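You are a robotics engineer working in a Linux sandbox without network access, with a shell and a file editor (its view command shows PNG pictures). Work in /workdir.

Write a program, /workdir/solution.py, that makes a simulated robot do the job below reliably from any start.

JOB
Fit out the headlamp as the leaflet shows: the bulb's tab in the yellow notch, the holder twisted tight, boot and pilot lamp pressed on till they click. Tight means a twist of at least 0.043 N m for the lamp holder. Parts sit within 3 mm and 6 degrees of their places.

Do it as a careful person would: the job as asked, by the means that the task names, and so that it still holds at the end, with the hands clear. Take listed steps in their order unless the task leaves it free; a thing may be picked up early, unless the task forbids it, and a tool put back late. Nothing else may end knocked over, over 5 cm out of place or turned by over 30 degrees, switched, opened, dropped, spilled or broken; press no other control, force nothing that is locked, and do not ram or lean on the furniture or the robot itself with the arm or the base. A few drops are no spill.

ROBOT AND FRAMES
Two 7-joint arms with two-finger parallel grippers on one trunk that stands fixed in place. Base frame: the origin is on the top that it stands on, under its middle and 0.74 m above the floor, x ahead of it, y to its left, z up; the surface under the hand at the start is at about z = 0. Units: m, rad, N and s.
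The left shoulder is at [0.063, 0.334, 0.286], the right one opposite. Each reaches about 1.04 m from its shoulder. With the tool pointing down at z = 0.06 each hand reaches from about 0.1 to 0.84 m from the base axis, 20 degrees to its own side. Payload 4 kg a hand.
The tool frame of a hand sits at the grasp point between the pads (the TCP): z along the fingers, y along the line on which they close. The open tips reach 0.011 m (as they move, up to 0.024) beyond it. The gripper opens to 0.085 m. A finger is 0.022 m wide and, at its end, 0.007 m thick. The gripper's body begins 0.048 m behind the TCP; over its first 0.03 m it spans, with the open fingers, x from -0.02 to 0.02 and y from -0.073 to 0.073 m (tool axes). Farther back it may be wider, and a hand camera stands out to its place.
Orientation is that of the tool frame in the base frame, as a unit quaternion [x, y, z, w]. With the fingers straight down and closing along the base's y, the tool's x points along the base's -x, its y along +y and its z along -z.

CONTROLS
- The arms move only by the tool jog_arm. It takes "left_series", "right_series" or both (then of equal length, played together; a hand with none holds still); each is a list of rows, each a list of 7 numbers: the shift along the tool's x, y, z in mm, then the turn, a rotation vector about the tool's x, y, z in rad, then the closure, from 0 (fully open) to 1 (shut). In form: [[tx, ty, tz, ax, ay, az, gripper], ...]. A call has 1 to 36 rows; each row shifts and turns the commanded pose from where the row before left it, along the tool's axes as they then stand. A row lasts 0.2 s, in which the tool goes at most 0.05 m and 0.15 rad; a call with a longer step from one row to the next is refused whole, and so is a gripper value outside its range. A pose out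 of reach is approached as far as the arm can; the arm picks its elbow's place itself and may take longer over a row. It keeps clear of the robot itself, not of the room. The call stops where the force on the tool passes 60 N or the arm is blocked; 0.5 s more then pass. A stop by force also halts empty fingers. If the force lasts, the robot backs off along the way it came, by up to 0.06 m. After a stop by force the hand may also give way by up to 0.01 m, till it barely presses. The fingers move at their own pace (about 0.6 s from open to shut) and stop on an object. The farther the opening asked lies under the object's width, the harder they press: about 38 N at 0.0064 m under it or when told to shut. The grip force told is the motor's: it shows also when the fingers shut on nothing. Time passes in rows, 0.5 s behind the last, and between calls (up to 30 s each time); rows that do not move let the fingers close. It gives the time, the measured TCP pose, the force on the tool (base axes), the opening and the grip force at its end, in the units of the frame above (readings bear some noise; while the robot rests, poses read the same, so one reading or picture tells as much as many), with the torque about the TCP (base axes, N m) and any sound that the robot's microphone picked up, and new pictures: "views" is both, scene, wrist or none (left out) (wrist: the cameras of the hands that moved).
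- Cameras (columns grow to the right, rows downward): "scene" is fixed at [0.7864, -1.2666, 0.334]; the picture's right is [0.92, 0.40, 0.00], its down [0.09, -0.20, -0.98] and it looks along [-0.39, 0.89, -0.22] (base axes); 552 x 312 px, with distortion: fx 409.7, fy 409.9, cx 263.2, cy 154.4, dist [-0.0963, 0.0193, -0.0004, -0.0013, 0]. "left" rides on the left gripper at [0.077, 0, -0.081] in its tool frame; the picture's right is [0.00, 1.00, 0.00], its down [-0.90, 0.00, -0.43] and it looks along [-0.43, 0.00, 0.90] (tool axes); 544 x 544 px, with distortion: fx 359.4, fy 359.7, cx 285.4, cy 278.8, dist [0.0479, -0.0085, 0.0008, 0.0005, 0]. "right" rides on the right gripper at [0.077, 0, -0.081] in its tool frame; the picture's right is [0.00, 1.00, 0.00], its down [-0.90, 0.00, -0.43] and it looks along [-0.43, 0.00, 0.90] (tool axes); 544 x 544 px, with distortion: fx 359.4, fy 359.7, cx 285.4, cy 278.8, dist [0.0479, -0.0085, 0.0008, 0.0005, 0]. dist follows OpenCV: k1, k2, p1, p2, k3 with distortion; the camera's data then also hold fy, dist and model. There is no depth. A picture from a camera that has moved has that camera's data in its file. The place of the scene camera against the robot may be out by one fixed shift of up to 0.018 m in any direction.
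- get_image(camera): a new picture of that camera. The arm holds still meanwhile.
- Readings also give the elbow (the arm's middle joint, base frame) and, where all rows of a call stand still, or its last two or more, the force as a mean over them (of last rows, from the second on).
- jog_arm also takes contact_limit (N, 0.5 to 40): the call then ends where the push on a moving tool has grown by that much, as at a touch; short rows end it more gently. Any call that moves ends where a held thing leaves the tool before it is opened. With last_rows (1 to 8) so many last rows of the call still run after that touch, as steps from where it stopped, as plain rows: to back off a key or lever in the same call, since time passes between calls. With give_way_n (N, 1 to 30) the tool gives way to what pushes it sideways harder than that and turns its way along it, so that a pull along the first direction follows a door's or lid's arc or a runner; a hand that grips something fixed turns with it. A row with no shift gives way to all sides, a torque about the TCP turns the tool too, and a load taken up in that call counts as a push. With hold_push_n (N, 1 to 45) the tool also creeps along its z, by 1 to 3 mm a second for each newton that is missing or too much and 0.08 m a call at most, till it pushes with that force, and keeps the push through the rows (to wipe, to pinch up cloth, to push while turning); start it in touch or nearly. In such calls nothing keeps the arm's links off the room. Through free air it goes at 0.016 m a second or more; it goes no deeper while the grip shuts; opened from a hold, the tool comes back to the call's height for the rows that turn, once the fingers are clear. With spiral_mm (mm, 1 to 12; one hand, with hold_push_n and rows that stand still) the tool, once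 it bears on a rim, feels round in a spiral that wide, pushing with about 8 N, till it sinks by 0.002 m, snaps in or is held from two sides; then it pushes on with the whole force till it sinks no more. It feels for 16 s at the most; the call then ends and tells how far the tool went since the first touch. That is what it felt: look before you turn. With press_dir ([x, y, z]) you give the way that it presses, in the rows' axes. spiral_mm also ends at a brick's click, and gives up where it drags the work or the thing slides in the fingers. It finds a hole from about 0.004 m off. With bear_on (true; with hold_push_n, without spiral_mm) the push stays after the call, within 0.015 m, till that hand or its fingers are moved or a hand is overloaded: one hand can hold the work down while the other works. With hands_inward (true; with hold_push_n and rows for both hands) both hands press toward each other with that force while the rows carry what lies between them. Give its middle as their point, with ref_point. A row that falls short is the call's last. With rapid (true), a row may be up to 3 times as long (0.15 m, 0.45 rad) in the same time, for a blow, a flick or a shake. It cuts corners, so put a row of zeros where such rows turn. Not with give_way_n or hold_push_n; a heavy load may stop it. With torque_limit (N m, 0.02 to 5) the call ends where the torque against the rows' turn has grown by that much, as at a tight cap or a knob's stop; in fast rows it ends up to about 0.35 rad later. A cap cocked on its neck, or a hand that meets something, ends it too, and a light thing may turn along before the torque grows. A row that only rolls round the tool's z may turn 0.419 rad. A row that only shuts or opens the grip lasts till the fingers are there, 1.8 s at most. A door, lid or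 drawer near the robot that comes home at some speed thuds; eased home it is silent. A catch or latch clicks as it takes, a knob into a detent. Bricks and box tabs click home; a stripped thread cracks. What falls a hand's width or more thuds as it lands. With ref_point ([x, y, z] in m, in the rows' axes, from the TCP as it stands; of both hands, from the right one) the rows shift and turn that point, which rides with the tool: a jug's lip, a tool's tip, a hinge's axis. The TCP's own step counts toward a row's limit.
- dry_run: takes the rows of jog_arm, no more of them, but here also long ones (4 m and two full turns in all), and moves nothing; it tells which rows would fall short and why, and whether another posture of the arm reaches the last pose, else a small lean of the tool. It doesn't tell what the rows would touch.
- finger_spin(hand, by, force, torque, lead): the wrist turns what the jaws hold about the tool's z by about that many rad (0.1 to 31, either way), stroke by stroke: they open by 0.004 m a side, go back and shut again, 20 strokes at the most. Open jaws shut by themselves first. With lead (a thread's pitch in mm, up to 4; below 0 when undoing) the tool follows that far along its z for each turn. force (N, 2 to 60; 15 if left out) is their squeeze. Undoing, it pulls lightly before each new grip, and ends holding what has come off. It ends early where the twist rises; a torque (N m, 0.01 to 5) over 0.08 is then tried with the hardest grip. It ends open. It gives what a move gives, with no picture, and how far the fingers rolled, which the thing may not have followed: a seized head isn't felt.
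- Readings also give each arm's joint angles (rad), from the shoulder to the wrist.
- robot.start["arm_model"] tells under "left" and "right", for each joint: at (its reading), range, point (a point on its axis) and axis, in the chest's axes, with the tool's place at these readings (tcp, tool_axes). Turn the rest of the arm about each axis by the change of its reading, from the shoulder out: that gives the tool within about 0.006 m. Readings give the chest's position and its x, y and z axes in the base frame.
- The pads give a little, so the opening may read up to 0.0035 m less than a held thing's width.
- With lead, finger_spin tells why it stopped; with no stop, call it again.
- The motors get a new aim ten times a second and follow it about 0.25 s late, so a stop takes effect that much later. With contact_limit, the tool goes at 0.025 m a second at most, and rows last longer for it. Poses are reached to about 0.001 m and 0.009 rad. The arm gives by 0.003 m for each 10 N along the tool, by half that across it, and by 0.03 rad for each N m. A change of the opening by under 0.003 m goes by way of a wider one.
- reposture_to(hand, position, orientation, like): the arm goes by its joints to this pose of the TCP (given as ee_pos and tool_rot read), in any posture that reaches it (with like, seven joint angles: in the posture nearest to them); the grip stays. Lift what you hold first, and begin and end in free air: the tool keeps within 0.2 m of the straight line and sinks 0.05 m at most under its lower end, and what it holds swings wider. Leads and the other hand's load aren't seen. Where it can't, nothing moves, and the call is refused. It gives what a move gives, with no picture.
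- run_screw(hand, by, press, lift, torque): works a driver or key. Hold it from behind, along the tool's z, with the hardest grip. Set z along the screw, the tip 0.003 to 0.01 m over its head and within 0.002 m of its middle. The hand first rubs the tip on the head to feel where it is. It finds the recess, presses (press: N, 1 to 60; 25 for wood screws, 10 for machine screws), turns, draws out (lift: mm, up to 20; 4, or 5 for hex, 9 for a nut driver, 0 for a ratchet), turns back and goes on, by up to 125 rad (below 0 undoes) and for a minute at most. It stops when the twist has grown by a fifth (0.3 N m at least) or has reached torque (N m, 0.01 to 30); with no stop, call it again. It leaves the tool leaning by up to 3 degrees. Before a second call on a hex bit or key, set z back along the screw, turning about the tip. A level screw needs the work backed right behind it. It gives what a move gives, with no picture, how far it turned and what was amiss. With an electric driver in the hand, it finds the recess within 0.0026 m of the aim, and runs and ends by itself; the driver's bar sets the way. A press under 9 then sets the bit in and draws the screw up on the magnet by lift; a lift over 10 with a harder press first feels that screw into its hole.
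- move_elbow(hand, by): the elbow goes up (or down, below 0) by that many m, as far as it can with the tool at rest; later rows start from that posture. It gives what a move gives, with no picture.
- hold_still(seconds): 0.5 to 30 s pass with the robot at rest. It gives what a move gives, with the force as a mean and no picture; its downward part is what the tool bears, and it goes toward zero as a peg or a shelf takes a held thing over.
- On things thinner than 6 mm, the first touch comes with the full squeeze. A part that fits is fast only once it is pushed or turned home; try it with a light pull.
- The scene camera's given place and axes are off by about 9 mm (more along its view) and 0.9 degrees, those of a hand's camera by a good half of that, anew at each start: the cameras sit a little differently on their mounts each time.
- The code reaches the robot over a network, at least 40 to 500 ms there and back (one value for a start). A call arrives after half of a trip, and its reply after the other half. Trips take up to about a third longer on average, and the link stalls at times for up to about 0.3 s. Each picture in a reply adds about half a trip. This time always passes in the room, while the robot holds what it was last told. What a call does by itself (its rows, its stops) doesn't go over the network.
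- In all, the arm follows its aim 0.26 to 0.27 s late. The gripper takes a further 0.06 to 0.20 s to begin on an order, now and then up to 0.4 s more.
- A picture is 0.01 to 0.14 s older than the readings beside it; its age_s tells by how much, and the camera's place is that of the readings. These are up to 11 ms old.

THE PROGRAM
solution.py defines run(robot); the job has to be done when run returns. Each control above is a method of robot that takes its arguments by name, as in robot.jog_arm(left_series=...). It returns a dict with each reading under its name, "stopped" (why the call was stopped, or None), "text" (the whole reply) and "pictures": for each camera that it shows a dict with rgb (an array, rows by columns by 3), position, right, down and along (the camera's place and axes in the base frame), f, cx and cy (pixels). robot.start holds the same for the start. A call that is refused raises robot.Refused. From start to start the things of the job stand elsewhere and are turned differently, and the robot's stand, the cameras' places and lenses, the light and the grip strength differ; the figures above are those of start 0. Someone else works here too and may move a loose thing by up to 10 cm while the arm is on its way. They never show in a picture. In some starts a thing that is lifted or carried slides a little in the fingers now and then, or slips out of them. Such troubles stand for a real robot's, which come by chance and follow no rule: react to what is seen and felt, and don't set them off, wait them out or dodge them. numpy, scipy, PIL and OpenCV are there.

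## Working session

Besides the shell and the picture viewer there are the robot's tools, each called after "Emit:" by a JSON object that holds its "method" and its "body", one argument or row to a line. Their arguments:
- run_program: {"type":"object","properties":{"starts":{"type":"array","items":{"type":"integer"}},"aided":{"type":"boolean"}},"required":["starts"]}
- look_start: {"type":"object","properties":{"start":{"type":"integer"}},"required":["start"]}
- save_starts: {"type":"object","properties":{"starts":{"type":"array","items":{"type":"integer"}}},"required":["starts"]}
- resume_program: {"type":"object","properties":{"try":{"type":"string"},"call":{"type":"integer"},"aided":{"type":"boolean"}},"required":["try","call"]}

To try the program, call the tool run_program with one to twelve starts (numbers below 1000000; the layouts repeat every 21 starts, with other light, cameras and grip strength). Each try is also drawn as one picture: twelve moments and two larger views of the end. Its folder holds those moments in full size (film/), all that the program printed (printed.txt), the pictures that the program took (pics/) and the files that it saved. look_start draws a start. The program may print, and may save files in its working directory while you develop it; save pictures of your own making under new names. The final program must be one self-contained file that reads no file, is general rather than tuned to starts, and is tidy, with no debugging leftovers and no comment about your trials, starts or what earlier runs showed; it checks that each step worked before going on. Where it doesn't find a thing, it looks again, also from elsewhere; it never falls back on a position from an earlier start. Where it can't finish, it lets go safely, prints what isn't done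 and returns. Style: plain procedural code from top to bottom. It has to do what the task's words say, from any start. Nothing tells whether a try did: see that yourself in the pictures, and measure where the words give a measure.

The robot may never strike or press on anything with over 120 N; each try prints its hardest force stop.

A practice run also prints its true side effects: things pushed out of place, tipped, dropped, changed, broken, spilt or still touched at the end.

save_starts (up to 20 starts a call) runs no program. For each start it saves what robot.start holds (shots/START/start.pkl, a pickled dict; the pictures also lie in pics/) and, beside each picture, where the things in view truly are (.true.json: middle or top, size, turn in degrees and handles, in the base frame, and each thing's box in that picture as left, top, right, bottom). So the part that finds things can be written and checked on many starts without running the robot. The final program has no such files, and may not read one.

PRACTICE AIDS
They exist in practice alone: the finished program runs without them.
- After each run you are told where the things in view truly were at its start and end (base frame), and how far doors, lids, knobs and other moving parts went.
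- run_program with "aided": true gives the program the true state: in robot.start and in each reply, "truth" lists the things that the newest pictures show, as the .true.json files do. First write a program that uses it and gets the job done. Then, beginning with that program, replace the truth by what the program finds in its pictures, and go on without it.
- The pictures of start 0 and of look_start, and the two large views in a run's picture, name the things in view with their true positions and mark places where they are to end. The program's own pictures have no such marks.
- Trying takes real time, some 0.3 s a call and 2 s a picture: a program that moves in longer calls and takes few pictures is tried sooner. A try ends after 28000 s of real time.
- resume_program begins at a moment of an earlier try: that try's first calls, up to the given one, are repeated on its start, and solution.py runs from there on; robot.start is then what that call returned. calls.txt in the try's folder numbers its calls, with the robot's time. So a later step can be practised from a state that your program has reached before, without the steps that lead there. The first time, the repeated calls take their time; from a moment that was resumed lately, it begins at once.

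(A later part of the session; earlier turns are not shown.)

```bash
cd /workdir; cat src/a_head.py src/b_cam.py src/c_model.py
```

```text
"""Fit out a headlamp with one arm: bulb, lamp holder, dust boot and pilot lamp, in that order."""
import itertools
import math
from types import SimpleNamespace as Bag

import cv2
import numpy as np
from scipy.ndimage import distance_transform_edt, gaussian_filter1d, map_coordinates
from scipy.spatial.transform import Rotation

MM = 0.001
UP = np.array([0.0, 0.0, 1.0])
DEGREES = np.radians(np.arange(360))
MAT_TOP = 3 * MM
MAT_HALF = 95 * MM
LAMP_RIM = 68.4 * MM
DEBUG = False

arm = Bag()     # the robot, the working hand, its last reading and its commanded pose
cam = Bag()     # the hand camera's mount and the table's colour as that camera sees it
lamp = Bag()    # the headlamp's axis, the direction of its pilot socket and that of its yellow notch
table = Bag()   # the mat's middle, the leaflet's place and a map of where the table is bare


# ---------------------------------------------------------------- geometry

def heading(angle):
    return np.stack([np.cos(angle), np.sin(angle), np.zeros_like(angle, float)], -1)


def bearing(vector):
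    return math.atan2(vector[1], vector[0])


def wrap(angle, lowest=-math.pi):
    return (angle - lowest) % (2 * math.pi) + lowest


def unit(vectors):
    return vectors / (np.linalg.norm(vectors, axis=-1, keepdims=True) + 1e-12)


def dot(a, b):
    return (a * b).sum(-1)


def apart(a, b):
    """The level distance between points."""
    return np.linalg.norm((a - b)[..., :2], axis=-1)


def turn(rotvec):
    return Rotation.from_rotvec(rotvec).as_matrix()


def at_height(point, z):
    return np.array([point[0], point[1], z])


def circle(centre, radius, angles):
    return centre + radius * heading(angles)


def ramp(values, low, high):
    """0 at low, 1 at high, straight between them."""
    return np.clip((values - low) / (high - low), 0, 1)


def solve(residuals, start, scales, spread=30.0, expected=None):
    """Robust Gauss-Newton, one round for each scale. spread keeps the result near what is expected."""
    x = np.array(start, float)
    expected = x.copy() if expected is None else np.array(expected, float)
    prior = np.ones(len(x)) / np.square(spread)
    for scale in scales:
        r = residuals(x)
        slopes = np.array([(residuals(x + 1e-6 * e) - r) / 1e-6 for e in np.eye(len(x))]).T
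        slopes[np.abs(slopes) > 1e6] = 0
        weighted = slopes / (1 + (r / scale) ** 2)[:, None]
        x -= np.linalg.solve(slopes.T @ weighted + np.diag(prior), weighted.T @ r + prior * (x - expected))
    return x


# ---------------------------------------------------------------- pictures

def make_view(picture, tcp=None, tool=None, opening=None):
    """A picture with its lens and place; with a tool pose, the place follows from the camera's mount."""
    view = Bag(rgb=picture["rgb"].astype(np.float32), tcp=tcp, tool=tool, opening=opening, tint=None, clear=None,
               lens=np.array([[picture["f"], 0, picture["cx"]], [0, picture["fy"], picture["cy"]], [0, 0, 1]]),
               dist=np.array(picture["dist"], float), eye=np.array(picture["position"], float),
               axes=np.column_stack([picture["right"], picture["down"], picture["along"]]))
    if tcp is not None:
        place_view(view, cam.at, cam.axes)
    return view


def place_view(view, at, axes):
    view.eye, view.axes = view.tcp + view.tool @ at, view.tool @ axes


def project(view, points):
    local = (np.asarray(points) - view.eye) @ view.axes
    depth = np.maximum(local[..., 2], 5 * MM)
    x, y = local[..., 0] / depth, local[..., 1] / depth
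    k1, k2, p1, p2, k3 = view.dist
    r2 = np.minimum(x * x + y * y, 1.6)
    gain = 1 + r2 * (k1 + r2 * (k2 + r2 * k3))
    u = x * gain + 2 * p1 * x * y + p2 * (r2 + 2 * x * x)
    v = y * gain + 2 * p2 * x * y + p1 * (r2 + 2 * y * y)
    return np.stack([u * view.lens[0, 0] + view.lens[0, 2], v * view.lens[1, 1] + view.lens[1, 2]], -1)


def sight_lines(view, pixels):
    """The rays through these pixels, in the camera's axes."""
    flat = cv2.undistortPoints(np.asarray(pixels, float).reshape(-1, 1, 2), view.lens, view.dist).reshape(-1, 2)
    return np.column_stack([flat, np.ones(len(flat))])


def on_plane(view, pixels, z):
    rays = sight_lines(view, pixels) @ view.axes.T
    return view.eye + rays * ((z - view.eye[2]) / np.minimum(rays[:, 2], -0.02))[:, None]


def sample(image, pixels):
    """The image between its pixels; zero outside it."""
    if image.ndim == 3:
        return np.stack([sample(image[..., c], pixels) for c in range(image.shape[2])], -1)
    return map_coordinates(image, [pixels[..., 1], pixels[..., 0]], order=1, cval=0.0)


def finger_tip(opening):
    """How far the fingertips reach beyond the TCP at this opening."""
    swing = min(0.8, max(0.0, opening / 2 - 5 * MM) / 0.057)
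    return 24 * MM - 0.057 * (1 - math.sqrt(1 - swing ** 2))


def clear_of_fingers(view):
    """1 where the picture shows the room, 0 on the fingers and along its border."""
    if view.clear is None:
        view.clear = np.zeros(view.rgb.shape[:2], np.float32)
        view.clear[3:-3, 3:-3] = 1
        gap, tip = view.opening / 2, finger_tip(view.opening)
        pad = [(x, y, z) for x in (-0.012, 0.012) for y in (gap - 0.0005, gap + 0.009) for z in (tip + 0.001, tip - 0.04)]
        link = [(x, y, z) for x in (-0.008, 0.008) for y, z in
                ((gap + 0.004, tip - 0.006), (gap + 0.014, tip - 0.012), (gap + 0.02, tip - 0.04), (gap + 0.004, tip - 0.04))]
        knuckle = [(x, y, z) for x in (-0.005, 0.02) for y, z in
                   ((gap, tip - 0.04), (gap + 0.025, tip - 0.036), (0.075, -0.045), (0.075, -0.065), (gap * 0.7, -0.065))]
        for side in (1, -1):
            for block in (pad, link, knuckle):
                corners = project(view, view.tcp + (np.array(block) * [1, side, 1]) @ view.tool.T)
                cv2.fillConvexPoly(view.clear, cv2.convexHull(np.round(corners).astype(np.int32)), 0)
    return view.clear


def greenness(rgb):
    return (rgb[..., 1] - np.maximum(rgb[..., 0], 0.9 * rgb[..., 2])) / (rgb.sum(-1) + 10)


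def find_edges(image, pixels, normals, reach):
    """Along each normal, the offset and strength of the sharpest change, nearer ones preferred."""
    steps = np.arange(-reach - 2, reach + 2.01, 0.5)
    profiles = sample(image, pixels[:, None] + normals[:, None] * steps[:, None])
    change = gaussian_filter1d(profiles, 1.4, axis=1, order=1, mode="nearest") * 2
    strength = np.linalg.norm(change, axis=-1) if image.ndim == 3 else np.maximum(change, 0)
    before, here, after = strength[:, 3:-5], strength[:, 4:-4], strength[:, 5:-3]
    peaks = here * (here >= before) * (here >= after)
    rows, best = np.arange(len(pixels)), np.argmax(np.sqrt(peaks) * np.exp(-(steps[4:-4] / reach) ** 2), 1)
    a, b, c = before[rows, best], here[rows, best], after[rows, best]
    return steps[4:-4][best] + 0.25 * np.clip((a - c) / (a - 2 * b + c - 1e-9), -1, 1), peaks[rows, best]


# ---------------------------------------------------------------- the mat, and the camera's mount

def find_mat(view):
    """The green patch that has the mat's size: its outline in pixels, its middle and its turn; or None."""
    green = (cv2.GaussianBlur(greenness(view.rgb), (0, 0), 0.8) > 0.045).astype(np.uint8)
    for line in cv2.findContours(green, cv2.RETR_EXTERNAL, cv2.CHAIN_APPROX_NONE)[0]:
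        if len(line) > 60:
            middle, size, degrees = cv2.minAreaRect(on_plane(view, line[:, 0], MAT_TOP)[:, :2].astype(np.float32))
            if np.abs(np.array(size) - 2 * MAT_HALF).max() < 0.035:
                return Bag(line=line[:, 0].astype(float), middle=at_height(middle, 0), yaw=math.radians(degrees))
    return None


def mat_edge_rays(view, line):
    along = unit(gaussian_filter1d(line, 4, axis=0, order=1, mode="wrap"))[::4]
    pixels, outward = line[::4], along[:, ::-1] * [-1, 1]
    red = view.rgb[..., 0]
    inside, outside = sample(red, pixels - 5 * outward), sample(red, pixels + 5 * outward)
    offsets, _ = find_edges(red, pixels, outward, 4)
    return sight_lines(view, (pixels + outward * offsets[:, None])[(outside > 2 * inside) & (inside > 0)])


def mat_misfit(view, rays, x, y, yaw):
    """Each ray's distance in pixels from the nearest side of the mat."""
    misfits = []
    for side in range(4):
        outward = heading(yaw + side * math.pi / 2)
        point = np.array([x, y, MAT_TOP]) + outward * MAT_HALF
        if (view.eye - point) @ outward > 0:
            point[2] = 0
        normal = np.cross(np.cross(UP, outward), point - view.eye) @ view.axes
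        misfits.append(rays @ normal / math.hypot(normal[0], normal[1]) * view.lens[0, 0])
    return np.take_along_axis(np.array(misfits), np.abs(misfits).argmin(0)[None], 0)[0]


def calibrate(views):
    """Fits the camera's mount to the mat's edges. Gives the mat's middle and turn, or None."""
    seen = [(view, mat) for view in views if (mat := find_mat(view))]
    if len(seen) < 4:
        return None
    edges, first = [(view, mat_edge_rays(view, mat.line)) for view, mat in seen], seen[0][1]

    def misfit(x):
        for view, _ in edges:
            place_view(view, cam.at + x[:3], cam.axes @ turn(x[3:6]))
        return np.concatenate([mat_misfit(view, rays, *x[6:]) for view, rays in edges])

    x = solve(misfit, [0, 0, 0, 0, 0, 0, *first.middle[:2], first.yaw], [20, 10, 5, 3, 2, 1, 1, 0.7, 0.7])
    good = np.median(np.abs(misfit(x))) < 1.0
    if good:
        cam.at, cam.axes = cam.at + x[:3], cam.axes @ turn(x[3:6])
    for view in views:
        place_view(view, cam.at, cam.axes)
    return (np.array([x[6], x[7], 0]), x[8]) if good else None


# ---------------------------------------------------------------- the parts as stacks of cylinders

NOTHING, GLASS, BRASS, BLACK, SLATE, TAN, GROUND, WOOD, PAPER = range(9)

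# Heights are from a part's foot, the end that goes in first. In stack (radius, bottom, top, material), bores (radius,
# height) and grips (width, bottom, top) they are in mm. The first grip is the one for fitting.
#   sunk: pieces of the stack that the headlamp hides    tilts: degrees at which it can lie
#   slack: degrees from which it drops back on its foot  steepest: the hand's largest lean in fitting it
#   opening: of the fingers round it                     tips: the fingertips' lowest place in fitting it
#   entry, seat, home: its foot's height above the table just clear of the headlamp, pushed in, and finished
#   push: the force that seats it                        leeway: how far above its seat it is still in its hole
BULB = Bag(
    name="bulb", colour=BRASS, height=52 * MM, middle=38 * MM, radius=11 * MM, bores=[], sunk=4,
    stack=[(4.1, 0.3, 3.4, BLACK), (5.5, 3.4, 5, BLACK), (6.8, 5, 25.8, GLASS), (7.6, 25.8, 34.3, BRASS),
           (13.5, 34.3, 35.2, BRASS), (7.2, 35.2, 49.8, BRASS), (7.2, 49.8, 50.5, BLACK), (6.4, 50.5, 51.6, BLACK)],
    tilts=(76, 112), slack=0, steepest=65, grips=[(14.7, 39, 50), (15.2, 24, 32)], opening=42 * MM, tips=38.5 * MM,
    entry=74 * MM, seat=33 * MM, home=33 * MM, push=4, leeway=10 * MM, clicks=False)
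HOLDER = Bag(
    name="lamp holder", colour=SLATE, height=40 * MM, middle=12 * MM, radius=20 * MM, bores=[], sunk=0,
    stack=[(20.25, 0.5, 12.6, SLATE), (13, 12.6, 28.2, SLATE), (13, 28.2, 30.7, BLACK)],
    tilts=(110, 90), slack=25, steepest=30, grips=[(26.7, 16.5, 30), (40.5, 1, 12)], opening=56 * MM, tips=15.5 * MM,
    entry=89 * MM, seat=62 * MM, home=59 * MM, push=7, leeway=4 * MM, clicks=False)
BOOT = Bag(
    name="dust boot", colour=BLACK, height=30 * MM, middle=14 * MM, radius=24 * MM, sunk=0,
    bores=[(20.5, 0), (14, 30), (14, 26)],
    stack=[(24.1, 0.5, 17.5, BLACK), (23, 17.5, 21, BLACK), (20, 21, 25.8, BLACK), (17, 25.8, 30.6, BLACK)],
    tilts=(90, 115), slack=25, steepest=30, grips=[(48, 6, 17)], opening=68 * MM, tips=5 * MM,
    entry=103 * MM, seat=55 * MM, home=55 * MM, push=12, leeway=7 * MM, clicks=True)
PILOT = Bag(
    name="pilot lamp", colour=TAN, height=37 * MM, middle=25 * MM, radius=9 * MM, bores=[], sunk=2,
    stack=[(4.6, 1, 10.5, GLASS), (5.1, 10.5, 16.4, TAN), (8.35, 16.4, 19.6, TAN), (7.45, 19.6, 35.4, TAN),
           (6.35, 35.4, 37.1, TAN)],
    tilts=(90,), slack=0, steepest=60, grips=[(16, 23, 35), (16.5, 16, 27)], opening=34 * MM, tips=19.5 * MM,
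    entry=67 * MM, seat=45 * MM, home=45 * MM, push=11, leeway=5 * MM, clicks=True)
PARTS = (BULB, HOLDER, BOOT, PILOT)


def render(part, foot, axis, view, rays):
    """What each ray (base axes) meets of a part standing on foot along axis: its material, and the point."""
    start = view.eye - foot
    z0, dz = start @ axis, rays @ axis
    dz = np.where(np.abs(dz) < 1e-9, 1e-9, dz)
    flat0, flat = start - z0 * axis, rays - dz[:, None] * axis
    a, b, c = (flat * flat).sum(1) + 1e-12, flat @ flat0, flat0 @ flat0
    material, depth = np.zeros(len(rays), np.uint8), np.full(len(rays), 9.0)
    for radius, bottom, top, made_of in part.stack:
        root = np.sqrt(np.maximum(b * b - a * (c - (radius * MM) ** 2), 0))
        ends = (bottom * MM - z0) / dz, (top * MM - z0) / dz
        enter = np.maximum((-b - root) / a, np.minimum(*ends))
        hit = (enter < np.minimum((-b + root) / a, np.maximum(*ends))) & (enter < depth)
        material[hit], depth[hit] = made_of, enter[hit]
    if part.bores:
        reach = [((z * MM - z0) / dz, radius * MM) for radius, z in part.bores]
        material[np.all([a * t * t + 2 * b * t + c < radius ** 2 for t, radius in reach], 0)] = NOTHING
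    return material, view.eye + rays * depth[:, None]


def window(view, centre, radius, cells):
    """A square of about cells x cells pixels round a point, with their rays."""
    distance = max(0.03, (centre - view.eye) @ view.axes[:, 2])
    half = radius / distance * view.lens[0, 0] * np.linalg.norm(centre - view.eye) / distance
    step = max(1.0, 2 * half / cells)
    offsets = np.arange(-half, half, step)
    pixels = np.stack(np.meshgrid(offsets, offsets), -1) + project(view, centre)
    return pixels, sight_lines(view, pixels) @ view.axes.T, step


def outline(part, foot, axis, view):
    """Points where a material of the part ends in the picture: pixels, outward normals, places."""
    pixels, rays, step = window(view, foot + axis * part.height / 2, 34 * MM, 220)
    material, places = render(part, foot, axis, view, rays)
    material, places = material.reshape(pixels.shape[:2]), places.reshape(*pixels.shape[:2], 3)
    found = [(np.zeros((0, 2)), np.zeros((0, 2)), np.zeros((0, 3)))]
    for made_of in (BRASS, BLACK, SLATE, TAN):
        for line in cv2.findContours((material == made_of).astype(np.uint8), cv2.RETR_LIST, cv2.CHAIN_APPROX_NONE)[0]:
            if len(line) > 20:
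                along = gaussian_filter1d(line[:, 0].astype(float), 2, axis=0, order=1, mode="wrap")
                straight = np.linalg.norm(along, axis=1) > 0.85
                (x, y), normals = line[straight, 0].T, unit(along[straight])[:, ::-1] * [-1, 1]
                found.append((pixels[y, x] + 0.45 * step * normals, normals, places[y, x]))
    pixels, normals, places = (np.concatenate(column) for column in zip(*found))
    clear = clear_of_fingers(view)
    keep = (sample(clear, pixels + 3 * normals) > 0.9) & (sample(clear, pixels - 2 * normals) > 0.9)
    return pixels[keep], normals[keep], places[keep]


# ---------------------------------------------------------------- colours

def learn_table(views, middle, yaw):
    """Takes the table's colour from a band round the mat."""
    band = [middle + heading(yaw + side * math.pi / 2) * (MAT_HALF + gap) + heading(yaw + (side + 1) * math.pi / 2) * along
            for side in range(4) for gap in (0.015, 0.03) for along in np.linspace(-0.1, 0.1, 21)]
    colours = np.concatenate([sample(view.rgb, project(view, band)) for view in views])
    cam.table = np.median(colours[colours.sum(1) > 0.6 * np.median(colours.sum(1))], 0)


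def tint(view):
    """Each pixel against the table's colour: log brightness, redness and yellowness."""
    if view.tint is None:
        share = view.rgb / cam.table.astype(np.float32)
        level = share.mean(2)
        hue = cv2.GaussianBlur((share[..., :2] - share[..., 1:]) / (level[..., None] + 0.08), (0, 0), 0.7)
        view.tint = np.dstack([np.log(level + 0.08), hue])
    return view.tint


def likeness(tints, material):
    """How well these tints suit a material, from 0 to 1."""
    light, red, yellow = tints[..., 0], tints[..., 1], tints[..., 2]
    if material == BRASS:
        return ramp(yellow - red, 0.08, 0.18) * ramp(red, 0.0, 0.05)
    if material == BLACK:
        return ramp(light, -0.7, -1.15) * ramp(np.abs(red), 0.2, 0.1)
    if material == SLATE:
        return ramp(red + 0.5 * yellow, -0.01, -0.06) * ramp(red, -0.18, -0.12) * ramp(light, -1.5, -1.2)
    if material == TAN:
        return (ramp(red + 0.02 * light, 0.02, 0.045) * ramp(red + 0.08 * light, 0.14, 0.1)
                * ramp(yellow - red, -0.035, -0.01) * ramp(yellow - red, 0.16, 0.11))
    if material == WOOD:
        return ramp(red + 0.08 * light, 0.1, 0.14) * ramp(yellow - red, 0.1, 0.04)
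    if material == PAPER:
        return ramp(yellow + 0.07 * light, -0.02, -0.035) * ramp(red, -0.25, -0.15)
    if material == GLASS:
        return 0.35 + 0.5 * ramp(red + yellow, 0.02, -0.04) * ramp(red, -0.3, -0.2)
    beige = ramp(np.abs(red + 0.02 * light), 0.04, 0.025) * ramp(np.abs(yellow + 0.07 * light), 0.07, 0.045)
    return np.maximum(beige * ramp(light, -1.1, -0.8), ramp(red, -0.15, -0.25))


def seen_mean(views, points, measure):
    """The mean of a measure of the tints at these points, over the views that show them."""
    total, count = 0.0, 1e-3
    for view in views:
        pixels = project(view, points)
        clear = sample(clear_of_fingers(view), pixels)
        total, count = total + measure(sample(tint(view), pixels)) * clear, count + clear
    return total / count


def snap_to_edges(part, views, place, start, spread, reaches=(5, 3, 2, 2)):
    """Fits the part's outline to the edges in the views. place(x) gives its foot and axis.
    Gives x and the share of the outline that then lies on an edge."""
    x, share = np.array(start, float), 0.0
    for reach in reaches:
        foot, axis = place(x)
        matches, count = [], 0
        for view in views:
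            pixels, normals, places = outline(part, foot, axis, view)
            if len(pixels):
                offsets, strength = find_edges(tint(view) * np.float32([1, 2.5, 2.5]), pixels, normals, reach)
                weight = np.sqrt(ramp(strength, 0.012, 0.06))
                matches.append((view, places - foot, normals, (project(view, places) * normals).sum(1) + offsets, weight))
                count += len(pixels)
        if count < 20:
            return x, 0.0

        def misfit(y):
            new_foot, new_axis = place(y)
            swing = turn(np.cross(axis, new_axis))
            return np.concatenate([((project(view, new_foot + arms @ swing.T) * normals).sum(1) - edge) * weight
                                   for view, arms, normals, edge, weight in matches])

        x = solve(misfit, x, [reach / 2, reach / 3], spread / math.sqrt(count / 12), start)
        weight = np.concatenate([match[4] for match in matches])
        share = np.mean(weight * (np.abs(misfit(x)) < 1.2 * weight))
    return x, share
```

```bash
cd /workdir; cat src/d_find.py src/e_lamp.py
```

```text
# ---------------------------------------------------------------- finding the parts

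def ground_grid(centre, half, z, cell):
    offsets = np.arange(-half, half + cell / 2, cell)
    x, y = np.meshgrid(offsets + centre[0], offsets + centre[1])
    return np.stack([x, y, np.full_like(x, z)], -1)


def disc_mean(image, inner, outer):
    """The mean over a ring round each cell; radii in cells."""
    offsets = np.arange(-math.ceil(outer), math.ceil(outer) + 1)
    distance = np.hypot(*np.meshgrid(offsets, offsets))
    ring = ((distance >= inner) & (distance <= outer)).astype(np.float32)
    return cv2.filter2D(image.astype(np.float32), -1, ring / ring.sum(), borderType=cv2.BORDER_CONSTANT)


def sightings(part, views, centre, half):
    """Places where a patch of the part's colour and size has table round it, the likeliest first."""
    cell = 2 * MM
    grid, size = ground_grid(centre, half, min(part.middle, 25 * MM), cell), part.radius / cell
    total, weight = np.zeros(grid.shape[:2]), np.zeros(grid.shape[:2])
    for view in views:
        pixels = project(view, grid)
        clear, tints = sample(clear_of_fingers(view), pixels), sample(tint(view), pixels)
        own, ring = likeness(tints, part.colour) * clear, (size * 1.3 + 3, size * 1.3 + 9)
        seen, seen_round = disc_mean(clear, 0, size), disc_mean(clear, *ring) + 0.01
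        patch = disc_mean(own, 0, size) / (seen + 0.01) - 1.5 * disc_mean(own, *ring) / seen_round
        bare = disc_mean(likeness(tints, GROUND) * clear, *ring) / seen_round
        trust = ramp(seen, 0.6, 1.0) * (0.3 / np.linalg.norm(grid - view.eye, axis=2))
        total += trust * np.maximum(patch, 0) * ramp(bare, 0.15, 0.5)
        weight += trust
    score, places = total / (weight + 0.2), []
    score[(apart(grid, lamp.at) < LAMP_RIM) | ((grid - table.leaflet) @ heading(table.back) > 0.15)] = 0
    while score.max() > 0.1 and len(places) < 4:
        places.append(grid[np.unravel_index(score.argmax(), score.shape)])
        if DEBUG: print('      sighting',part.name,places[-1]*1000,round(score.max(),2))
        score[apart(grid, places[-1]) < 0.04] = 0
    return places


def tilt_of(pose):
    return math.acos(np.clip(pose.axis[2], -1, 1))


def middle_of(part, pose):
    return pose.foot + pose.axis * part.middle


def resting(part, x, y, tilt, direction, lift=0.0):
    """Foot and axis of a part that rests on the table with its middle over x, y."""
    axis = heading(direction) * math.sin(tilt) + UP * math.cos(tilt)
    low = min(min(z * MM * axis[2] - radius * MM * abs(math.sin(tilt)) for radius, *ends, _ in part.stack for z in ends),
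              part.height * axis[2])
    return at_height(np.array([x, y, 0]) - axis * part.middle, lift - low), axis


def colour_fit(part, views, centre):
    """A function that tells how well a pose of the part covers its colours in the views, from -1 to 1."""
    windows = []
    for view in views:
        pixels, rays, step = window(view, centre, 48 * MM, 56)
        clear, tints = sample(clear_of_fingers(view), pixels).ravel(), sample(tint(view), pixels).reshape(-1, 3)
        clear = clear * (1 - likeness(tints, WOOD))
        gains = np.array([0 * clear] + [(2 * likeness(tints, m) - 1) * clear for m in range(GLASS, GROUND)])
        area = (step * np.linalg.norm(centre - view.eye) / view.lens[0, 0] / part.radius) ** 2 / math.pi
        windows.append((view, rays, gains * area, np.arange(len(rays))))
    return lambda foot, axis: sum(gains[render(part, foot, axis, view, rays)[0], every].sum()
                                  for view, rays, gains, every in windows) / len(views)


def climb(score, start, steps, rounds):
    """Pattern search for the highest score."""
    x, steps, best = np.array(start, float), np.diag(steps).astype(float), score(start)
    for _ in range(rounds):
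        for step in steps[steps.any(1)]:
            for sign in (1, -1):
                while (tried := score(x + sign * step)) > best:
                    x, best = x + sign * step, tried
        steps /= 2
    return best, x


def fit_part(part, views, near):
    """The pose (standing, on its head or lying) in which the part best explains the views, or None."""
    fit = colour_fit(part, views, near)

    def score(x):
        return fit(*resting(part, *x))

    poses = [climb(score, [*near[:2], tilt, 0], [6 * MM, 6 * MM, 0, 0], 3) for tilt in (0, math.pi)]
    lying = [climb(score, [*near[:2], math.radians(tilt), direction], [5 * MM, 5 * MM, 0, 0], 1)
             for tilt in part.tilts for direction in np.arange(12) * math.pi / 6]
    poses += [climb(score, x, [3 * MM, 3 * MM, 0, 0.25], 3) for _, x in sorted(lying, key=lambda pose: -pose[0])[:3]]
    best = None
    for _, x in poses:
        lies = 0 < x[2] < math.pi
        spread = np.array([10 * MM, 10 * MM, 0.05 if lies else 1e-4, 0.3, 2.5 * MM])
        x, edges = snap_to_edges(part, views, lambda y: resting(part, *y), [*x, 0], spread)
        cover = score(x)
        if DEBUG: print('      hyp',x[:2]*1000,np.degrees(x[2:4]),round(x[4]*1000,1),round(cover,2),round(edges,2))
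        quality = cover + 1.5 * edges + (0.1 if x[2] < 0.5 else 0) - 30 * max(0, -x[4])
        if cover > 0.25 and edges > 0.35 and (best is None or quality > best.quality):
            foot, axis = resting(part, *x)
            best = Bag(foot=foot, axis=axis, quality=quality, shape=part)
    if best:
        ring = circle(best.foot + best.axis * part.height / 2, 42 * MM, DEGREES[::6])
        alike = seen_mean(views, ring, lambda tints: likeness(tints, part.colour))
        best.quality -= 1.5 * np.mean(alike * (apart(ring, lamp.at) > LAMP_RIM + 0.015))
        if DEBUG: print('      fit',part.name,best.foot*1000,best.axis,round(best.quality,2))
    return best if best and best.quality > 1.15 else None


# ---------------------------------------------------------------- finding the headlamp, and the parts' turns

RIM_TOP = 16.7 * MM
SOCKET_OUT, SOCKET_TOP, SOCKET_RADIUS = 50.1 * MM, 61.6 * MM, 9.3 * MM


def socket_place():
    return lamp.at + heading(lamp.yaw) * SOCKET_OUT


def ring_fit(views, centre, radius, weights, reaches):
    """Fits a level circle to the edges in the views. Gives its centre and the share of it that was seen."""
    angles, share = np.arange(120) * math.pi / 60, 0.0
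    for reach in reaches:
        matches = []
        for view in views:
            pixels = project(view, circle(centre, radius, angles))
            normals = unit(np.roll(pixels, 1, 0) - np.roll(pixels, -1, 0))[:, ::-1] * [-1, 1]
            offsets, strength = find_edges(tint(view) * np.float32(weights), pixels, normals, reach)
            clear = np.minimum(*(sample(clear_of_fingers(view), pixels + side * normals) for side in (3, -3)))
            matches.append((view, normals, (pixels * normals).sum(1) + offsets, (clear > 0.9) * ramp(strength, 0.02, 0.08)))

        def misfit(x):
            points = circle(centre + [*x, 0], radius, angles)
            return np.concatenate([((project(view, points) * normals).sum(1) - edge) * weight
                                   for view, normals, edge, weight in matches])

        shift = solve(misfit, [0, 0], [reach / 2, reach / 3, reach / 4], 0.01)
        weight = np.concatenate([match[3] for match in matches])
        share = np.mean(weight * (np.abs(misfit(shift)) < 1.3 * weight))
        centre = centre + [*shift, 0]
    return centre, share


def find_lamp(views, near, half):
    """Looks for the headlamp's rim and its pilot socket, and notes them. Tells whether both are known."""
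    cell = 2 * MM
    grid = ground_grid(near, half + 0.09, RIM_TOP, cell)
    steel = seen_mean(views, grid, lambda tints: 2 * likeness(tints, SLATE) - 1)
    score = disc_mean(steel, 0.75 * LAMP_RIM / cell, LAMP_RIM / cell) - disc_mean(steel, LAMP_RIM / cell, 1.2 * LAMP_RIM / cell)
    score[np.abs(grid - near)[..., :2].max(2) > half] = -9
    best = grid[np.unravel_index(score.argmax(), score.shape)]
    rim, share = ring_fit(views, best, LAMP_RIM, (1, 2.5, 2.5), (8, 4, 2))
    if DEBUG: print('   rim',best*1000,rim*1000,share,score.max())
    if share < 0.35:
        return False
    lamp.yaw_known = lamp.yaw_known and apart(rim, lamp.at) < 8 * MM
    lamp.at = at_height(rim, 0)
    middles = circle(lamp.at + UP * SOCKET_TOP, SOCKET_OUT, DEGREES)[:, None]
    hole, ring = (seen_mean(views, circle(middles, radius, DEGREES[::30]), lambda tints: tints[..., 0])
                  for radius in (3 * MM, 7.5 * MM))
    contrast = np.percentile(ring, 25, axis=1) - np.percentile(hole, 60, axis=1)
    if lamp.yaw_known:
        contrast[np.abs(wrap(DEGREES - lamp.yaw)) > 0.7] = 0
    socket, share = ring_fit(views, middles[contrast.argmax(), 0], SOCKET_RADIUS, (1, 1, 1), (4, 2))
    if DEBUG: print('   socket',contrast.max(),share,np.linalg.norm((socket - lamp.at)[:2])*1000)
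    if contrast.max() > 0.3 and share > 0.5 and abs(apart(socket, lamp.at) - SOCKET_OUT) < 2 * MM:
        lamp.yaw, lamp.yaw_known = bearing(socket - lamp.at), True
    return lamp.yaw_known


def peak(values, width):
    """The direction in which values, one for each degree, are highest over about that many degrees; and how high."""
    smooth = gaussian_filter1d(values, width / 2.5, mode="wrap")
    return DEGREES[smooth.argmax()], smooth.max()


def yellow_notch(views):
    """The direction of the yellow mark on the headlamp's collar, or None."""
    points = circle(lamp.at + UP * 55 * MM, np.array([20, 22, 24])[:, None, None] * MM, DEGREES)
    direction, height = peak(seen_mean(views, points, lambda tints: ramp(tints[..., 2], 0.0, 0.5)).mean(0), 14)
    if DEBUG: print('   notch',height)
    return direction if height > 0.12 else None


def on_part(pose, points):
    """Base-frame places of points given from the foot of a nearly upright part."""
    return pose.foot + points @ turn(np.cross(UP, pose.axis)).T


def contacts_line(views, pose):
    """The direction of the line through the two contacts on the bulb's cap."""
    cell, half, score = 0.25 * MM, 11 * MM, np.zeros(360)
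    grid = ground_grid([0, 0], half, 52 * MM, cell)
    pairs = (circle(ground_grid([0, 0], 3 * MM, 0, cell).reshape(-1, 1, 3), 3.3 * MM, DEGREES)[..., :2] + half) / cell
    for view in views:
        light = sample(tint(view)[..., 0], project(view, on_part(pose, grid)))
        dark = np.percentile(light[np.hypot(grid[..., 0], grid[..., 1]) < 5.5 * MM], 30)
        bright = ramp(light, dark + 0.1, dark + 0.6)
        spots = sample(disc_mean(bright, 0, 1.9 * MM / cell) - disc_mean(bright, 2.3 * MM / cell, 3 * MM / cell), pairs)
        score += np.minimum(spots, np.roll(spots, 180, 1)).max(0)
    return peak(score, 12)[0]


def bulb_turn(views, pose, expected=None):
    """The direction of the bulb's tab, which lies across its contacts; None where its side is in doubt."""
    direction = contacts_line(views, pose) + math.pi / 2
    if expected is not None:
        return expected + wrap(2 * (direction - expected)) / 2
    angles = direction + np.array([0, math.pi])[:, None] + np.radians([-5, -2, 2, 5])
    points = on_part(pose, circle(UP * 36 * MM, np.array([14.8, 15.4, 16])[:, None, None, None] * MM, angles))
    evidence = np.zeros(2)
    for view in views:
        pixels = project(view, points)
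        material, places = render(BULB, pose.foot, pose.axis, view, (points - view.eye).reshape(-1, 3))
        hidden = (material > GLASS) & ((places - pose.foot) @ pose.axis > BULB.middle / 2)
        clear = sample(clear_of_fingers(view), pixels) * ~hidden.reshape(points.shape[:-1])
        evidence += ((2 * likeness(sample(tint(view), pixels), BRASS) - 1) * clear).mean((0, 2))
    if DEBUG: print('      tab',evidence)
    return None if np.ptp(evidence) < 0.6 else direction + math.pi * evidence.argmax()


def holder_turn(views, pose, expected=None):
    """The direction of the holder's red terminal. A rivet stands by each of the three; green follows red."""
    def ring(radii, z, measure):
        return seen_mean(views, on_part(pose, circle(UP * z * MM, np.array(radii)[:, None, None] * MM, DEGREES)), measure).mean(0)

    rivets = ring((8.5, 9.5, 10.5), 31.3, lambda tints: ramp(tints[..., 1], 0.08, 0.3) * ramp(tints[..., 2], 0.0, 0.12))
    direction = peak(rivets + np.roll(rivets, 120) + np.roll(rivets, 240), 16)[0]
    if expected is not None:
        return expected + wrap(3 * (direction - expected)) / 3
    redness = gaussian_filter1d(ring((5, 6, 7), 32, lambda tints: tints[..., 1]), 15, mode="wrap")
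    thirds = (round(math.degrees(direction)) + np.arange(0, 360, 120)) % 360
    if DEBUG: print('      red',redness[thirds])
    return DEGREES[thirds[(redness[thirds] - 2 * np.roll(redness[thirds], -1)).argmax()]]


def part_turn(part, views, pose, expected=None):
    """How a nearly upright bulb or holder is turned; None for the other parts, which look the same all round."""
    if tilt_of(pose) > 0.5 or part not in (BULB, HOLDER):
        return None
    return (bulb_turn if part is BULB else holder_turn)(views, pose, expected)


def station(part):
    return socket_place() if part is PILOT else lamp.at


def find_on_lamp(part, views):
    """The part's pose where it sits on or in its place on the headlamp, or None."""
    shape, best = Bag(**{**vars(part), "stack": part.stack[part.sunk:]}), None
    middle = station(part) + UP * (part.home + part.middle)
    cover_of, spread = colour_fit(shape, views, middle), np.array([2 * MM, 2 * MM, 4 * MM, 0.05, 0.05])

    def place(x):
        axis = unit(np.array([x[3], x[4], 1]))
        return middle + x[:3] - axis * part.middle, axis

    for lift in (0, 4, 8, 14):
        x, edges = snap_to_edges(shape, views, place, [0, 0, lift * MM, 0, 0], spread)
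        foot, axis = place(x)
        cover = cover_of(foot, axis)
        if DEBUG: print('      on lamp',lift,x[:3]*1000,np.degrees(x[3:]),round(cover,2),round(edges,2))
        if cover > 0.35 and edges > 0.3 and (best is None or cover + 1.5 * edges > best.quality):
            best = Bag(foot=foot, axis=axis, quality=cover + 1.5 * edges, shape=shape)
    return best


def find_again(part, view, pose):
    """Corrects the level place of a part from a closer view. Tells whether it is still there."""
    shift, edges = snap_to_edges(pose.shape, [view], lambda x: (pose.foot + [*x, 0], pose.axis), [0, 0], np.full(2, 5 * MM))
    foot = pose.foot + [*shift, 0]
    cover = colour_fit(pose.shape, [view], middle_of(part, pose))(foot, pose.axis)
    if DEBUG: print('      again',shift*1000,round(cover,2),round(edges,2))
    there = edges > 0.25 and np.linalg.norm(shift) < 5 * MM
    if there and edges > 0.35 and cover > 0.15:
        pose.foot = foot
    return there


def find_in_hand(part, view, expected):
    """Where the held part is, given where it was when gripped; it may have slid down or out of the fingers."""
    across = np.cross(view.tool[:, 1], expected.axis)
    frame, spread = np.array([expected.axis, across, view.tool[:, 1]]), np.array([4 * MM, 0.8 * MM, 0.8 * MM, 0.03, 0.02])
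    middle, best = expected.foot + expected.axis * part.middle, None

    def place(x):
        axis = unit(expected.axis + x[3:] @ frame[1:])
        return middle + x[:3] @ frame - axis * part.middle, axis

    slides = [-UP * depth * MM for depth in (0, 3, 6, 9, 12, -3)]
    if view.tool[2, 2] > -0.98:
        slides += [view.tool[:, 2] * depth * MM for depth in (5, 10)]
    for slide, swing in [(slide, 0) for slide in slides] + [(0 * UP, swing) for swing in (0.1, -0.1, 0.2, -0.2)]:
        x, share = snap_to_edges(part, [view], place, [*(frame @ slide), swing, 0], spread, (4, 3, 2))
        share -= 5 * np.linalg.norm(slide) + 0.6 * abs(swing)
        if DEBUG: print('      ',slide*1000,x[:3]*1000,np.degrees(x[3:]),round(share,2))
        if best is None or share > best.quality:
            foot, axis = place(x)
            best = Bag(foot=foot, axis=axis, quality=share)
    return best
```

```bash
cd /workdir; cat src/f_arm.py src/g_plan.py
```

```text
# ---------------------------------------------------------------- what the arm can reach, and the room for the hand

DOWN = np.diag([-1.0, 1.0, -1.0])
UPPER_ARM, FOREARM, HAND = 0.4208, 0.3143, 0.3095
LEAFLET_HALF, LEAFLET_TOP, LEAFLET_DEPTH = 0.21, 0.27, 0.21
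TRAVEL = 0.16
CELL = 3 * MM


def orient(yaw, lean=0.0):
    """Tool axes with the fingers down and closing level. A lean above 0 raises the camera's side."""
    return Rotation.from_euler("ZY", np.stack(np.broadcast_arrays(yaw, lean), -1)).as_matrix() @ DOWN


def yaw_of(tool):
    return bearing(tool[:, 1]) - math.pi / 2


def easy_yaw(point):
    """The yaw at which the wrist is in the middle of its range over this point."""
    return bearing(arm.shoulder - point)


def posture(tcp, tool):
    """With the elbow up: how strained the arm is (0 at ease, 1 at a limit), and the roll of its last joint."""
    reach = tcp - HAND * tool[..., 2] - arm.shoulder
    distance, out = np.linalg.norm(reach, axis=-1), unit(reach)
    hinge = unit(np.cross(UP, out))
    rise = np.arccos(np.clip((UPPER_ARM ** 2 + distance ** 2 - FOREARM ** 2) / (2 * UPPER_ARM * distance), -1, 1))
    forearm = unit(reach - UPPER_ARM * (out * np.cos(rise)[..., None] + np.cross(out, hinge) * np.sin(rise)[..., None]))
    wrist = unit(np.cross(forearm, tool[..., 2]))
    bend, swivel = np.arccos(np.clip([dot(forearm, tool[..., 2]), dot(wrist, hinge)], -1, 1))
    roll = np.arctan2(dot(wrist, tool[..., 0]), -dot(wrist, tool[..., 1]))
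    limits = [(distance, 0.31, 0.255), (distance, 0.67, 0.725), (bend, 1.7, 2.0), (bend, 0.5, 0.1), (swivel, 1.3, 2.2),
              (np.abs(roll), 1.7, 2.75)]
    return np.max([np.maximum((value - easy) / (hard - easy), 0) for value, easy, hard in limits], 0), roll


def find_leaflet(views):
    """Notes the middle of the leaflet's lower edge, and the direction in which its page leans back."""
    rows = np.array([-40, -15, -5, 5, 15, 40, 80]) * MM
    along, up = (values.ravel() for values in np.meshgrid(np.linspace(-0.28, 0.28, 29), rows))
    page = (np.abs(along) < LEAFLET_HALF) & (up > 0)
    offsets = np.column_stack([np.minimum(up, up / 2), along, np.maximum(up, 0)])

    def score(x):
        points = table.mat + turn(UP * x[2]) @ [*x[:2], 0] + offsets @ turn(UP * (x[2] + x[3])).T
        paper = seen_mean(views, points, lambda tints: likeness(tints, PAPER))
        return paper[page].mean() - paper[~page].mean()

    rough = sorted(itertools.product((0.12, 0.16, 0.2), (-0.12, 0, 0.12), DEGREES[::10], [0]), key=score)[-4:]
    x = max((climb(score, x, [0.02, 0.04, 0, 0.1], 4) for x in rough), key=lambda result: result[0])[1]
    table.leaflet, table.back = table.mat + turn(UP * x[2]) @ [*x[:2], 0], x[2] + x[3]
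    if DEBUG: print('   leaflet', (table.leaflet + heading(table.back) * 0.097) * 1000, np.degrees(table.back) - 90)


def note_ground(views):
    """Adds what the views show as bare table or mat to the map."""
    for view in views:
        ground = likeness(tint(view), GROUND) * (1 - likeness(tint(view), PAPER))
        bare = sample(ground * clear_of_fingers(view), project(view, table.grid))
        table.bare |= (bare > 0.5) & (unit(table.grid - view.eye) @ view.axes[:, 2] > 0.55)
    note_bare(lamp.at, LAMP_RIM + 4 * MM)


def note_bare(centre, radius):
    """Takes a thing that is known by its shape off the map, and works out how deep each cell lies within other things."""
    table.bare |= apart(table.grid, centre) < radius
    bare, square = table.bare.astype(np.uint8), np.ones((3, 3), np.uint8)
    bare = cv2.morphologyEx(cv2.morphologyEx(bare, cv2.MORPH_OPEN, square), cv2.MORPH_CLOSE, square)
    patches = cv2.connectedComponents(bare)[1]
    bare = patches == np.bincount(patches[bare > 0]).argmax()
    table.depth = (distance_transform_edt(~bare) - distance_transform_edt(bare)) * CELL


def intrusion(points, work):
    """How deep the points lie within the things round the place of work; below 0 where they are clear.
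    A thing on the map is taken as a low heap. What is behind the leaflet can't be seen, and is kept out of."""
    cells, z = np.clip((points - table.grid[0, 0])[..., :2] / CELL, 0, len(table.grid) - 1), points[..., 2]
    back, along, _ = np.moveaxis((points - table.leaflet) @ turn(UP * table.back), -1, 0)
    depth = np.max([np.minimum(sample(table.depth, cells) - np.where(z > 55 * MM, z / 2, 0), 0.12 - z),
                    np.min([back - z / 2, LEAFLET_HALF + 0.03 - np.abs(along), LEAFLET_TOP - z], 0),
                    back - LEAFLET_DEPTH,
                    np.minimum(0.11 - apart(points, arm.idle), z - arm.idle[2] + 0.13)], 0)
    posts = [(lamp.at, LAMP_RIM, 0.02), (lamp.at, 0.05, 0.04), (lamp.at, 0.025, 0.1), (socket_place(), 0.01, 0.062),
             (arm.shoulder, 0.06, 0.4)] + [(part.place, 0.025, part.height) for part in PARTS if part.place is not None]
    for centre, radius, top in posts:
        if apart(centre, work) > 0.02:
            depth = np.maximum(depth, np.minimum(radius - apart(points, centre), top - z))
    return depth


def hand_points(opening):
    """Points on the outside of the hand, in the tool frame, and the room that each should have."""
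    gap, tip = opening / 2, finger_tip(opening)
    fingers = [(x, gap + y, tip + z) for y, z, half in ((0, 0, 11 * MM), (7 * MM, 0, 11 * MM), (13 * MM, -12 * MM, 8 * MM),
                                                        (20 * MM, -38 * MM, 11 * MM)) for x in (-half, 0, half)]
    body = [(x, y, -0.048) for x in (-0.02, 0.02) for y in (0, gap + 0.03)]
    fittings = [(0.1, 0.015, -0.075), (0.1, 0.015, -0.11), (0.06, 0, -0.075), (0.09, 0.015, -0.15), (-0.06, 0.015, -0.085)]
    wrist = [(x, y, z) for x, y in ((0.045, 0), (0, 0.045), (-0.045, 0)) for z in (-0.08, -0.15, -0.23, -0.31)]
    points = np.array(fingers + body + fittings + wrist)
    room = np.where(np.arange(len(points)) < len(fingers), 7 * MM, 15 * MM)
    return np.concatenate([points, points * [1, -1, 1]]), np.concatenate([room, room])


def crowding(tcp, tool, opening, work):
    """0 where the hand has room, 1 where it touches a thing or the table."""
    points, room = hand_points(opening)
    points = tcp[..., None, :] + points @ np.swapaxes(tool, -1, -2)
    low = np.where(room > 10 * MM, 3 * MM - points[..., 2], -1)
    return np.maximum(np.maximum(intrusion(points, work), low) / room + 1, 0).max(-1)


def awkwardness(tcp, tool, opening, work):
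    """The cost of coming down on these poses from the travel height."""
    strain, roll = posture(tcp, tool)
    strain = np.maximum(strain, posture(tcp * [1, 1, 0] + UP * TRAVEL, tool)[0])
    crowded = crowding(tcp, tool, opening, work)
    lean = np.arccos(np.clip(-tool[..., 2, 2], -1, 1))
    return (2 * strain ** 2 + 20 * (strain > 1) + 1.5 * np.minimum(crowded, 3) ** 2 + 5 * (crowded > 1)
            + 1.5 * lean ** 2 + 0.02 * roll ** 2)


# ---------------------------------------------------------------- moving the arm

STILL = [0.0] * 6


def reading(name):
    return arm.reply[f"{arm.hand}_{name}"]


def listen(reply):
    sounds = " ".join(line for line in reply["text"].splitlines() if line.startswith("heard"))
    arm.clicked = arm.clicked or "snap" in sounds or "click" in sounds


def note(reply):
    arm.reply = reply
    arm.tcp, arm.tool = np.array(reading("ee_pos")), Rotation.from_quat(reading("tool_rot")).as_matrix()
    arm.aim = arm.tcp, arm.tool
    listen(reply)


def jog(rows, **options):
    """Plays rows of shift and turn with the grip as it is. Gives why they were stopped, or None."""
    note(arm.robot.jog_arm(**{f"{arm.hand}_series": [[*map(float, row), arm.closure] for row in rows]}, **options))
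    return arm.reply["stopped"]


def path(start, tcp, tool, step):
    """Places and axes along a straight line; the hand turns the way round that its wrist allows."""
    swing = wrap(yaw_of(tool) - yaw_of(arm.aim[1]))
    if abs(swing) > 0.1:
        roll = reading("joint angles")[6] * (1 if arm.hand == "right" else -1)
        swing = wrap(swing, posture(tcp, tool)[1] - roll + wrap(easy_yaw(tcp) - easy_yaw(start)) - math.pi)
    lean = Rotation.from_matrix(arm.aim[1].T @ turn(-swing * UP) @ tool).as_rotvec()
    count = math.ceil(max(1, np.linalg.norm(tcp - start) / step, (abs(swing) + np.linalg.norm(lean)) / 0.14))
    shares = np.linspace(0, 1, count + 1)[:, None]
    return start + shares * (tcp - start), turn(shares * swing * UP) @ arm.aim[1] @ turn(shares * lean)


def move(tcp, tool=None, step=0.04, **options):
    """Goes to a pose. Tells whether it arrived."""
    tool = arm.aim[1] if tool is None else tool
    places, axes = path(arm.aim[0], tcp, tool, step)
    rows = [[*(axes[k].T @ (places[k + 1] - places[k]) / MM), *Rotation.from_matrix(axes[k].T @ axes[k + 1]).as_rotvec()]
            for k in range(len(places) - 1)]
    if any(jog(rows[k:k + 36], **options) for k in range(0, len(rows), 36)):
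        return False
    miss = np.linalg.norm(arm.tcp - tcp)
    if miss < 3 * MM:
        arm.aim = (arm.tcp + tcp) / 2, tool
    return miss < 10 * MM


def rise(height=TRAVEL):
    return arm.tcp[2] > height - 0.01 or move(at_height(arm.tcp, height))


def travel(tcp, tool):
    """Goes up and then across to above a pose, high enough to pass over everything on the way."""
    def risk(z):
        places, axes = path(at_height(arm.tcp, z), at_height(tcp, z), tool, 0.03)
        return max(0.5, crowding(places, axes, max(reading("opening"), 0.085 * (1 - arm.closure)), tcp).max())

    height = min(np.arange(TRAVEL, 0.37, 0.04), key=risk)
    return rise(height) and move(at_height(tcp, height), tool)


def set_opening(width):
    """Sets the opening for the next rows."""
    arm.closure = float(np.clip(1 - width / 0.085, 0, 1))


def fingers(width):
    aim = arm.aim
    set_opening(width)
    if not jog([STILL]):
        arm.aim = aim


def raise_elbow():
    if abs(reading("joint angles")[2]) > 0.55:
        note(arm.robot.move_elbow(hand=arm.hand, by=0.3))


def look():
    reply = arm.robot.get_image(camera=arm.hand)
    listen(reply)
    return make_view(reply["pictures"][arm.hand], arm.tcp, arm.tool, reading("opening"))

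# ---------------------------------------------------------------- choosing how to take a part, and where to

YAWS = np.radians(np.arange(0, 360, 10))
LEANS = np.radians([0, 8, -8, 16, -16, 24, -24, 30, -30, 36, -36, 45, -45, 55, -55, 62])


def wanted_turn(part):
    """Where the bulb's tab and the holder's red terminal are to point as they go in."""
    return lamp.yaw + lamp.notch if part in (BULB, HOLDER) else None


def foot_height(part, tilt):
    return resting(part, 0, 0, abs(tilt), 0)[0][2]


def pad_place(part, grip, slant, floors, aside):
    """The part's foot and axis in the tool frame where the pads hold the longest stretch of it, or None.
    slant is the part's tilt against the tool; floors are (the tool's lean, the pads' least height over the foot)."""
    width, bottom, top = np.array(grip) * MM
    tip, axis = finger_tip(width), np.array([-math.sin(slant), 0, -math.cos(slant)])
    x, depth = (values.ravel() for values in np.meshgrid(np.arange(-14, 15) * MM, np.arange(-4, 22, 0.5) * MM))
    feet = np.column_stack([x, 0 * x, tip - depth]) - axis * (bottom + top) / 2
    line = feet[:, None] + np.linspace(bottom, top, 23)[:, None] * axis
    stretch = (top - bottom) * ((np.abs(line[..., 0]) < 10 * MM) & (line[..., 2] < tip)).mean(1)
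    rim = [(across, 0, tip) for across in np.linspace(-11 * MM, 11 * MM, 7)]
    rim += [(side * 11 * MM, 0, tip - back) for side in (-1, 1) for back in np.linspace(0, 0.036, 10)]
    pad = np.array(rim) - feet[:, None]
    along, off = pad @ axis, np.abs(np.cross(axis, pad)[..., 1])
    for radius, low, high, _ in part.stack:
        if radius * MM > width / 2 + 1.2 * MM:
            stretch[((off < radius * MM) & (along > (low - 2.5) * MM) & (along < (high + 2.5) * MM)).any(1)] = 0
    for lean, least in floors:
        stretch[(pad @ [math.sin(lean), 0, -math.cos(lean)] < least).any(1)] = 0
    best = np.argmax(stretch - 0.2 * np.abs(x - aside) - 0.05 * depth)
    if stretch[best] < 4 * MM:
        return None
    return Bag(foot=feet[best], axis=axis, width=width, stretch=stretch[best], turn=None)


def free_spots(near):
    """Roomy places on the bare table within easy reach, other than this one."""
    grid, spots = table.grid[::4, ::4] + UP * 0.01, []
    score = np.minimum(-intrusion(grid, near), 0.08) - 0.1 * apart(grid, near)
    score[np.abs(apart(grid, arm.shoulder) - 0.45) > 0.15] = -1
    score[(np.abs(apart(grid, table.mat) - 0.26) > 0.1) | (apart(grid, near) < 0.06)] = -1
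    for _ in range(6):
        spots.append(at_height(grid[np.unravel_index(score.argmax(), score.shape)], 0))
        score[apart(grid, spots[-1]) < 0.07] = -1
    return spots


def endings(part, tilt):
    """What to do with a part that has this tilt: (on the headlamp, its new tilt, the price of the detour)."""
    if tilt < 0.5:
        return [(True, 0.0, 0)]
    lying = [(False, math.radians(rest), 7 + rest / 90) for rest in part.tilts if math.radians(rest) < tilt + 0.15]
    standing = [(False, math.radians(rest), (5 if part is BULB else 2) + rest / 30) for rest in {0, part.slack}]
    return [(True, 0.0, 0)] + standing + lying


def lamp_costs(part, held, lean, yaws):
    tools = orient(yaws, lean)
    return awkwardness(station(part) + UP * part.seat - tools @ held.foot, tools, part.opening, station(part))


def table_goal(part, held, lean, spots):
    """The easiest of these places to put the part down with this lean: the cost, the spot and the yaw."""
    tools, options = orient(YAWS, lean), []
    axes = tools @ held.axis
    tilt = math.acos(np.clip(axes[0, 2], -1, 1))
    for spot in spots:
        feet = (spot - axes * part.middle) * [1, 1, 0] + UP * foot_height(part, tilt)
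        costs = awkwardness(feet - tools @ held.foot, tools, part.opening, spot)
        if tilt > 1:
            next_tools = orient(np.arctan2(-axes[:, 1], -axes[:, 0]), -0.5)
            costs += awkwardness(spot + UP * 0.03 + 0 * feet, next_tools, part.opening, spot)
        options.append((costs.min(), spot, YAWS[costs.argmin()]))
    return min(options, key=lambda option: option[0])


def holds(part, pose):
    """All ways to hold the part: the yaws, the lean, the part in the hand, the ending with its lean, and a price."""
    tilt, direction = tilt_of(pose), bearing(pose.axis)
    if tilt < 0.5:
        sides = [(YAWS, 0.0)]
    elif tilt > 2.6:
        sides = [(YAWS, math.pi), (YAWS, -math.pi)]
    else:
        sides = [(np.array([direction]), tilt), (np.array([direction + math.pi]), -tilt)]
    for (yaws, signed), lean, (on_lamp, new_tilt, price) in itertools.product(sides, LEANS, endings(part, tilt)):
        slant = signed - lean
        new_lean = math.copysign(new_tilt, signed) - slant
        if abs(new_lean) > math.radians(part.steepest if on_lamp else 65) + 0.01:
            continue
        floors = [(lean, 2.5 * MM - foot_height(part, signed)),
                  (new_lean, part.tips if on_lamp else 2.5 * MM - foot_height(part, new_tilt))]
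        for grip in part.grips[:1] if on_lamp or tilt < 2.6 else part.grips:
            for aside in (0, -5 * MM, 5 * MM) if abs(slant) < 0.5 else (0,):
                if held := pad_place(part, grip, slant, floors, aside):
                    yield yaws, lean, held, on_lamp, new_lean, price + 60 * abs(aside) + 150 * max(0, 10 * MM - held.stretch)


def choose_grasp(part, pose):
    """The best way to take the part and to put it on the headlamp or, where it can't go there yet, on the table."""
    middle, best = middle_of(part, pose), None
    spots = free_spots(middle) if tilt_of(pose) > 0.5 else []
    for yaws, lean, held, on_lamp, new_lean, price in holds(part, pose):
        tools = orient(yaws, lean)
        tcps = middle - tools @ middle_of(part, held)
        costs = price + awkwardness(tcps, tools, part.opening, middle)
        costs += sum(10 * (apart(tcps, tcp) < 0.02) * (np.abs(wrap(2 * (yaws - yaw))) < 0.8) for tcp, yaw in part.blocked)
        if best and costs.min() > best.cost:
            continue
        if on_lamp:
            free = lamp_costs(part, held, new_lean, YAWS) + {BULB.name: 4, HOLDER.name: 1.5}.get(part.name, 0)
            goal_costs, goal_yaws = np.full(len(yaws), free.min()), np.full(len(yaws), YAWS[free.argmin()])
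            spot, aligned = None, np.zeros(len(yaws), bool)
            if pose.turn is not None:
                turned = yaws + wanted_turn(part) - pose.turn
                turned_costs = lamp_costs(part, held, new_lean, turned)
                aligned = turned_costs < goal_costs
                goal_costs, goal_yaws = np.minimum(turned_costs, goal_costs), np.where(aligned, turned, goal_yaws)
        else:
            goal_costs, spot, goal_yaw = table_goal(part, held, new_lean, spots)
            goal_yaws, aligned = np.full(len(yaws), goal_yaw), np.zeros(len(yaws), bool)
        k = np.argmin(costs + goal_costs)
        if best is None or (costs + goal_costs)[k] < best.cost:
            best = Bag(cost=(costs + goal_costs)[k], tool=tools[k], held=held, spot=spot, aligned=aligned[k],
                       new_tool=orient(goal_yaws[k], new_lean))
    return best
```

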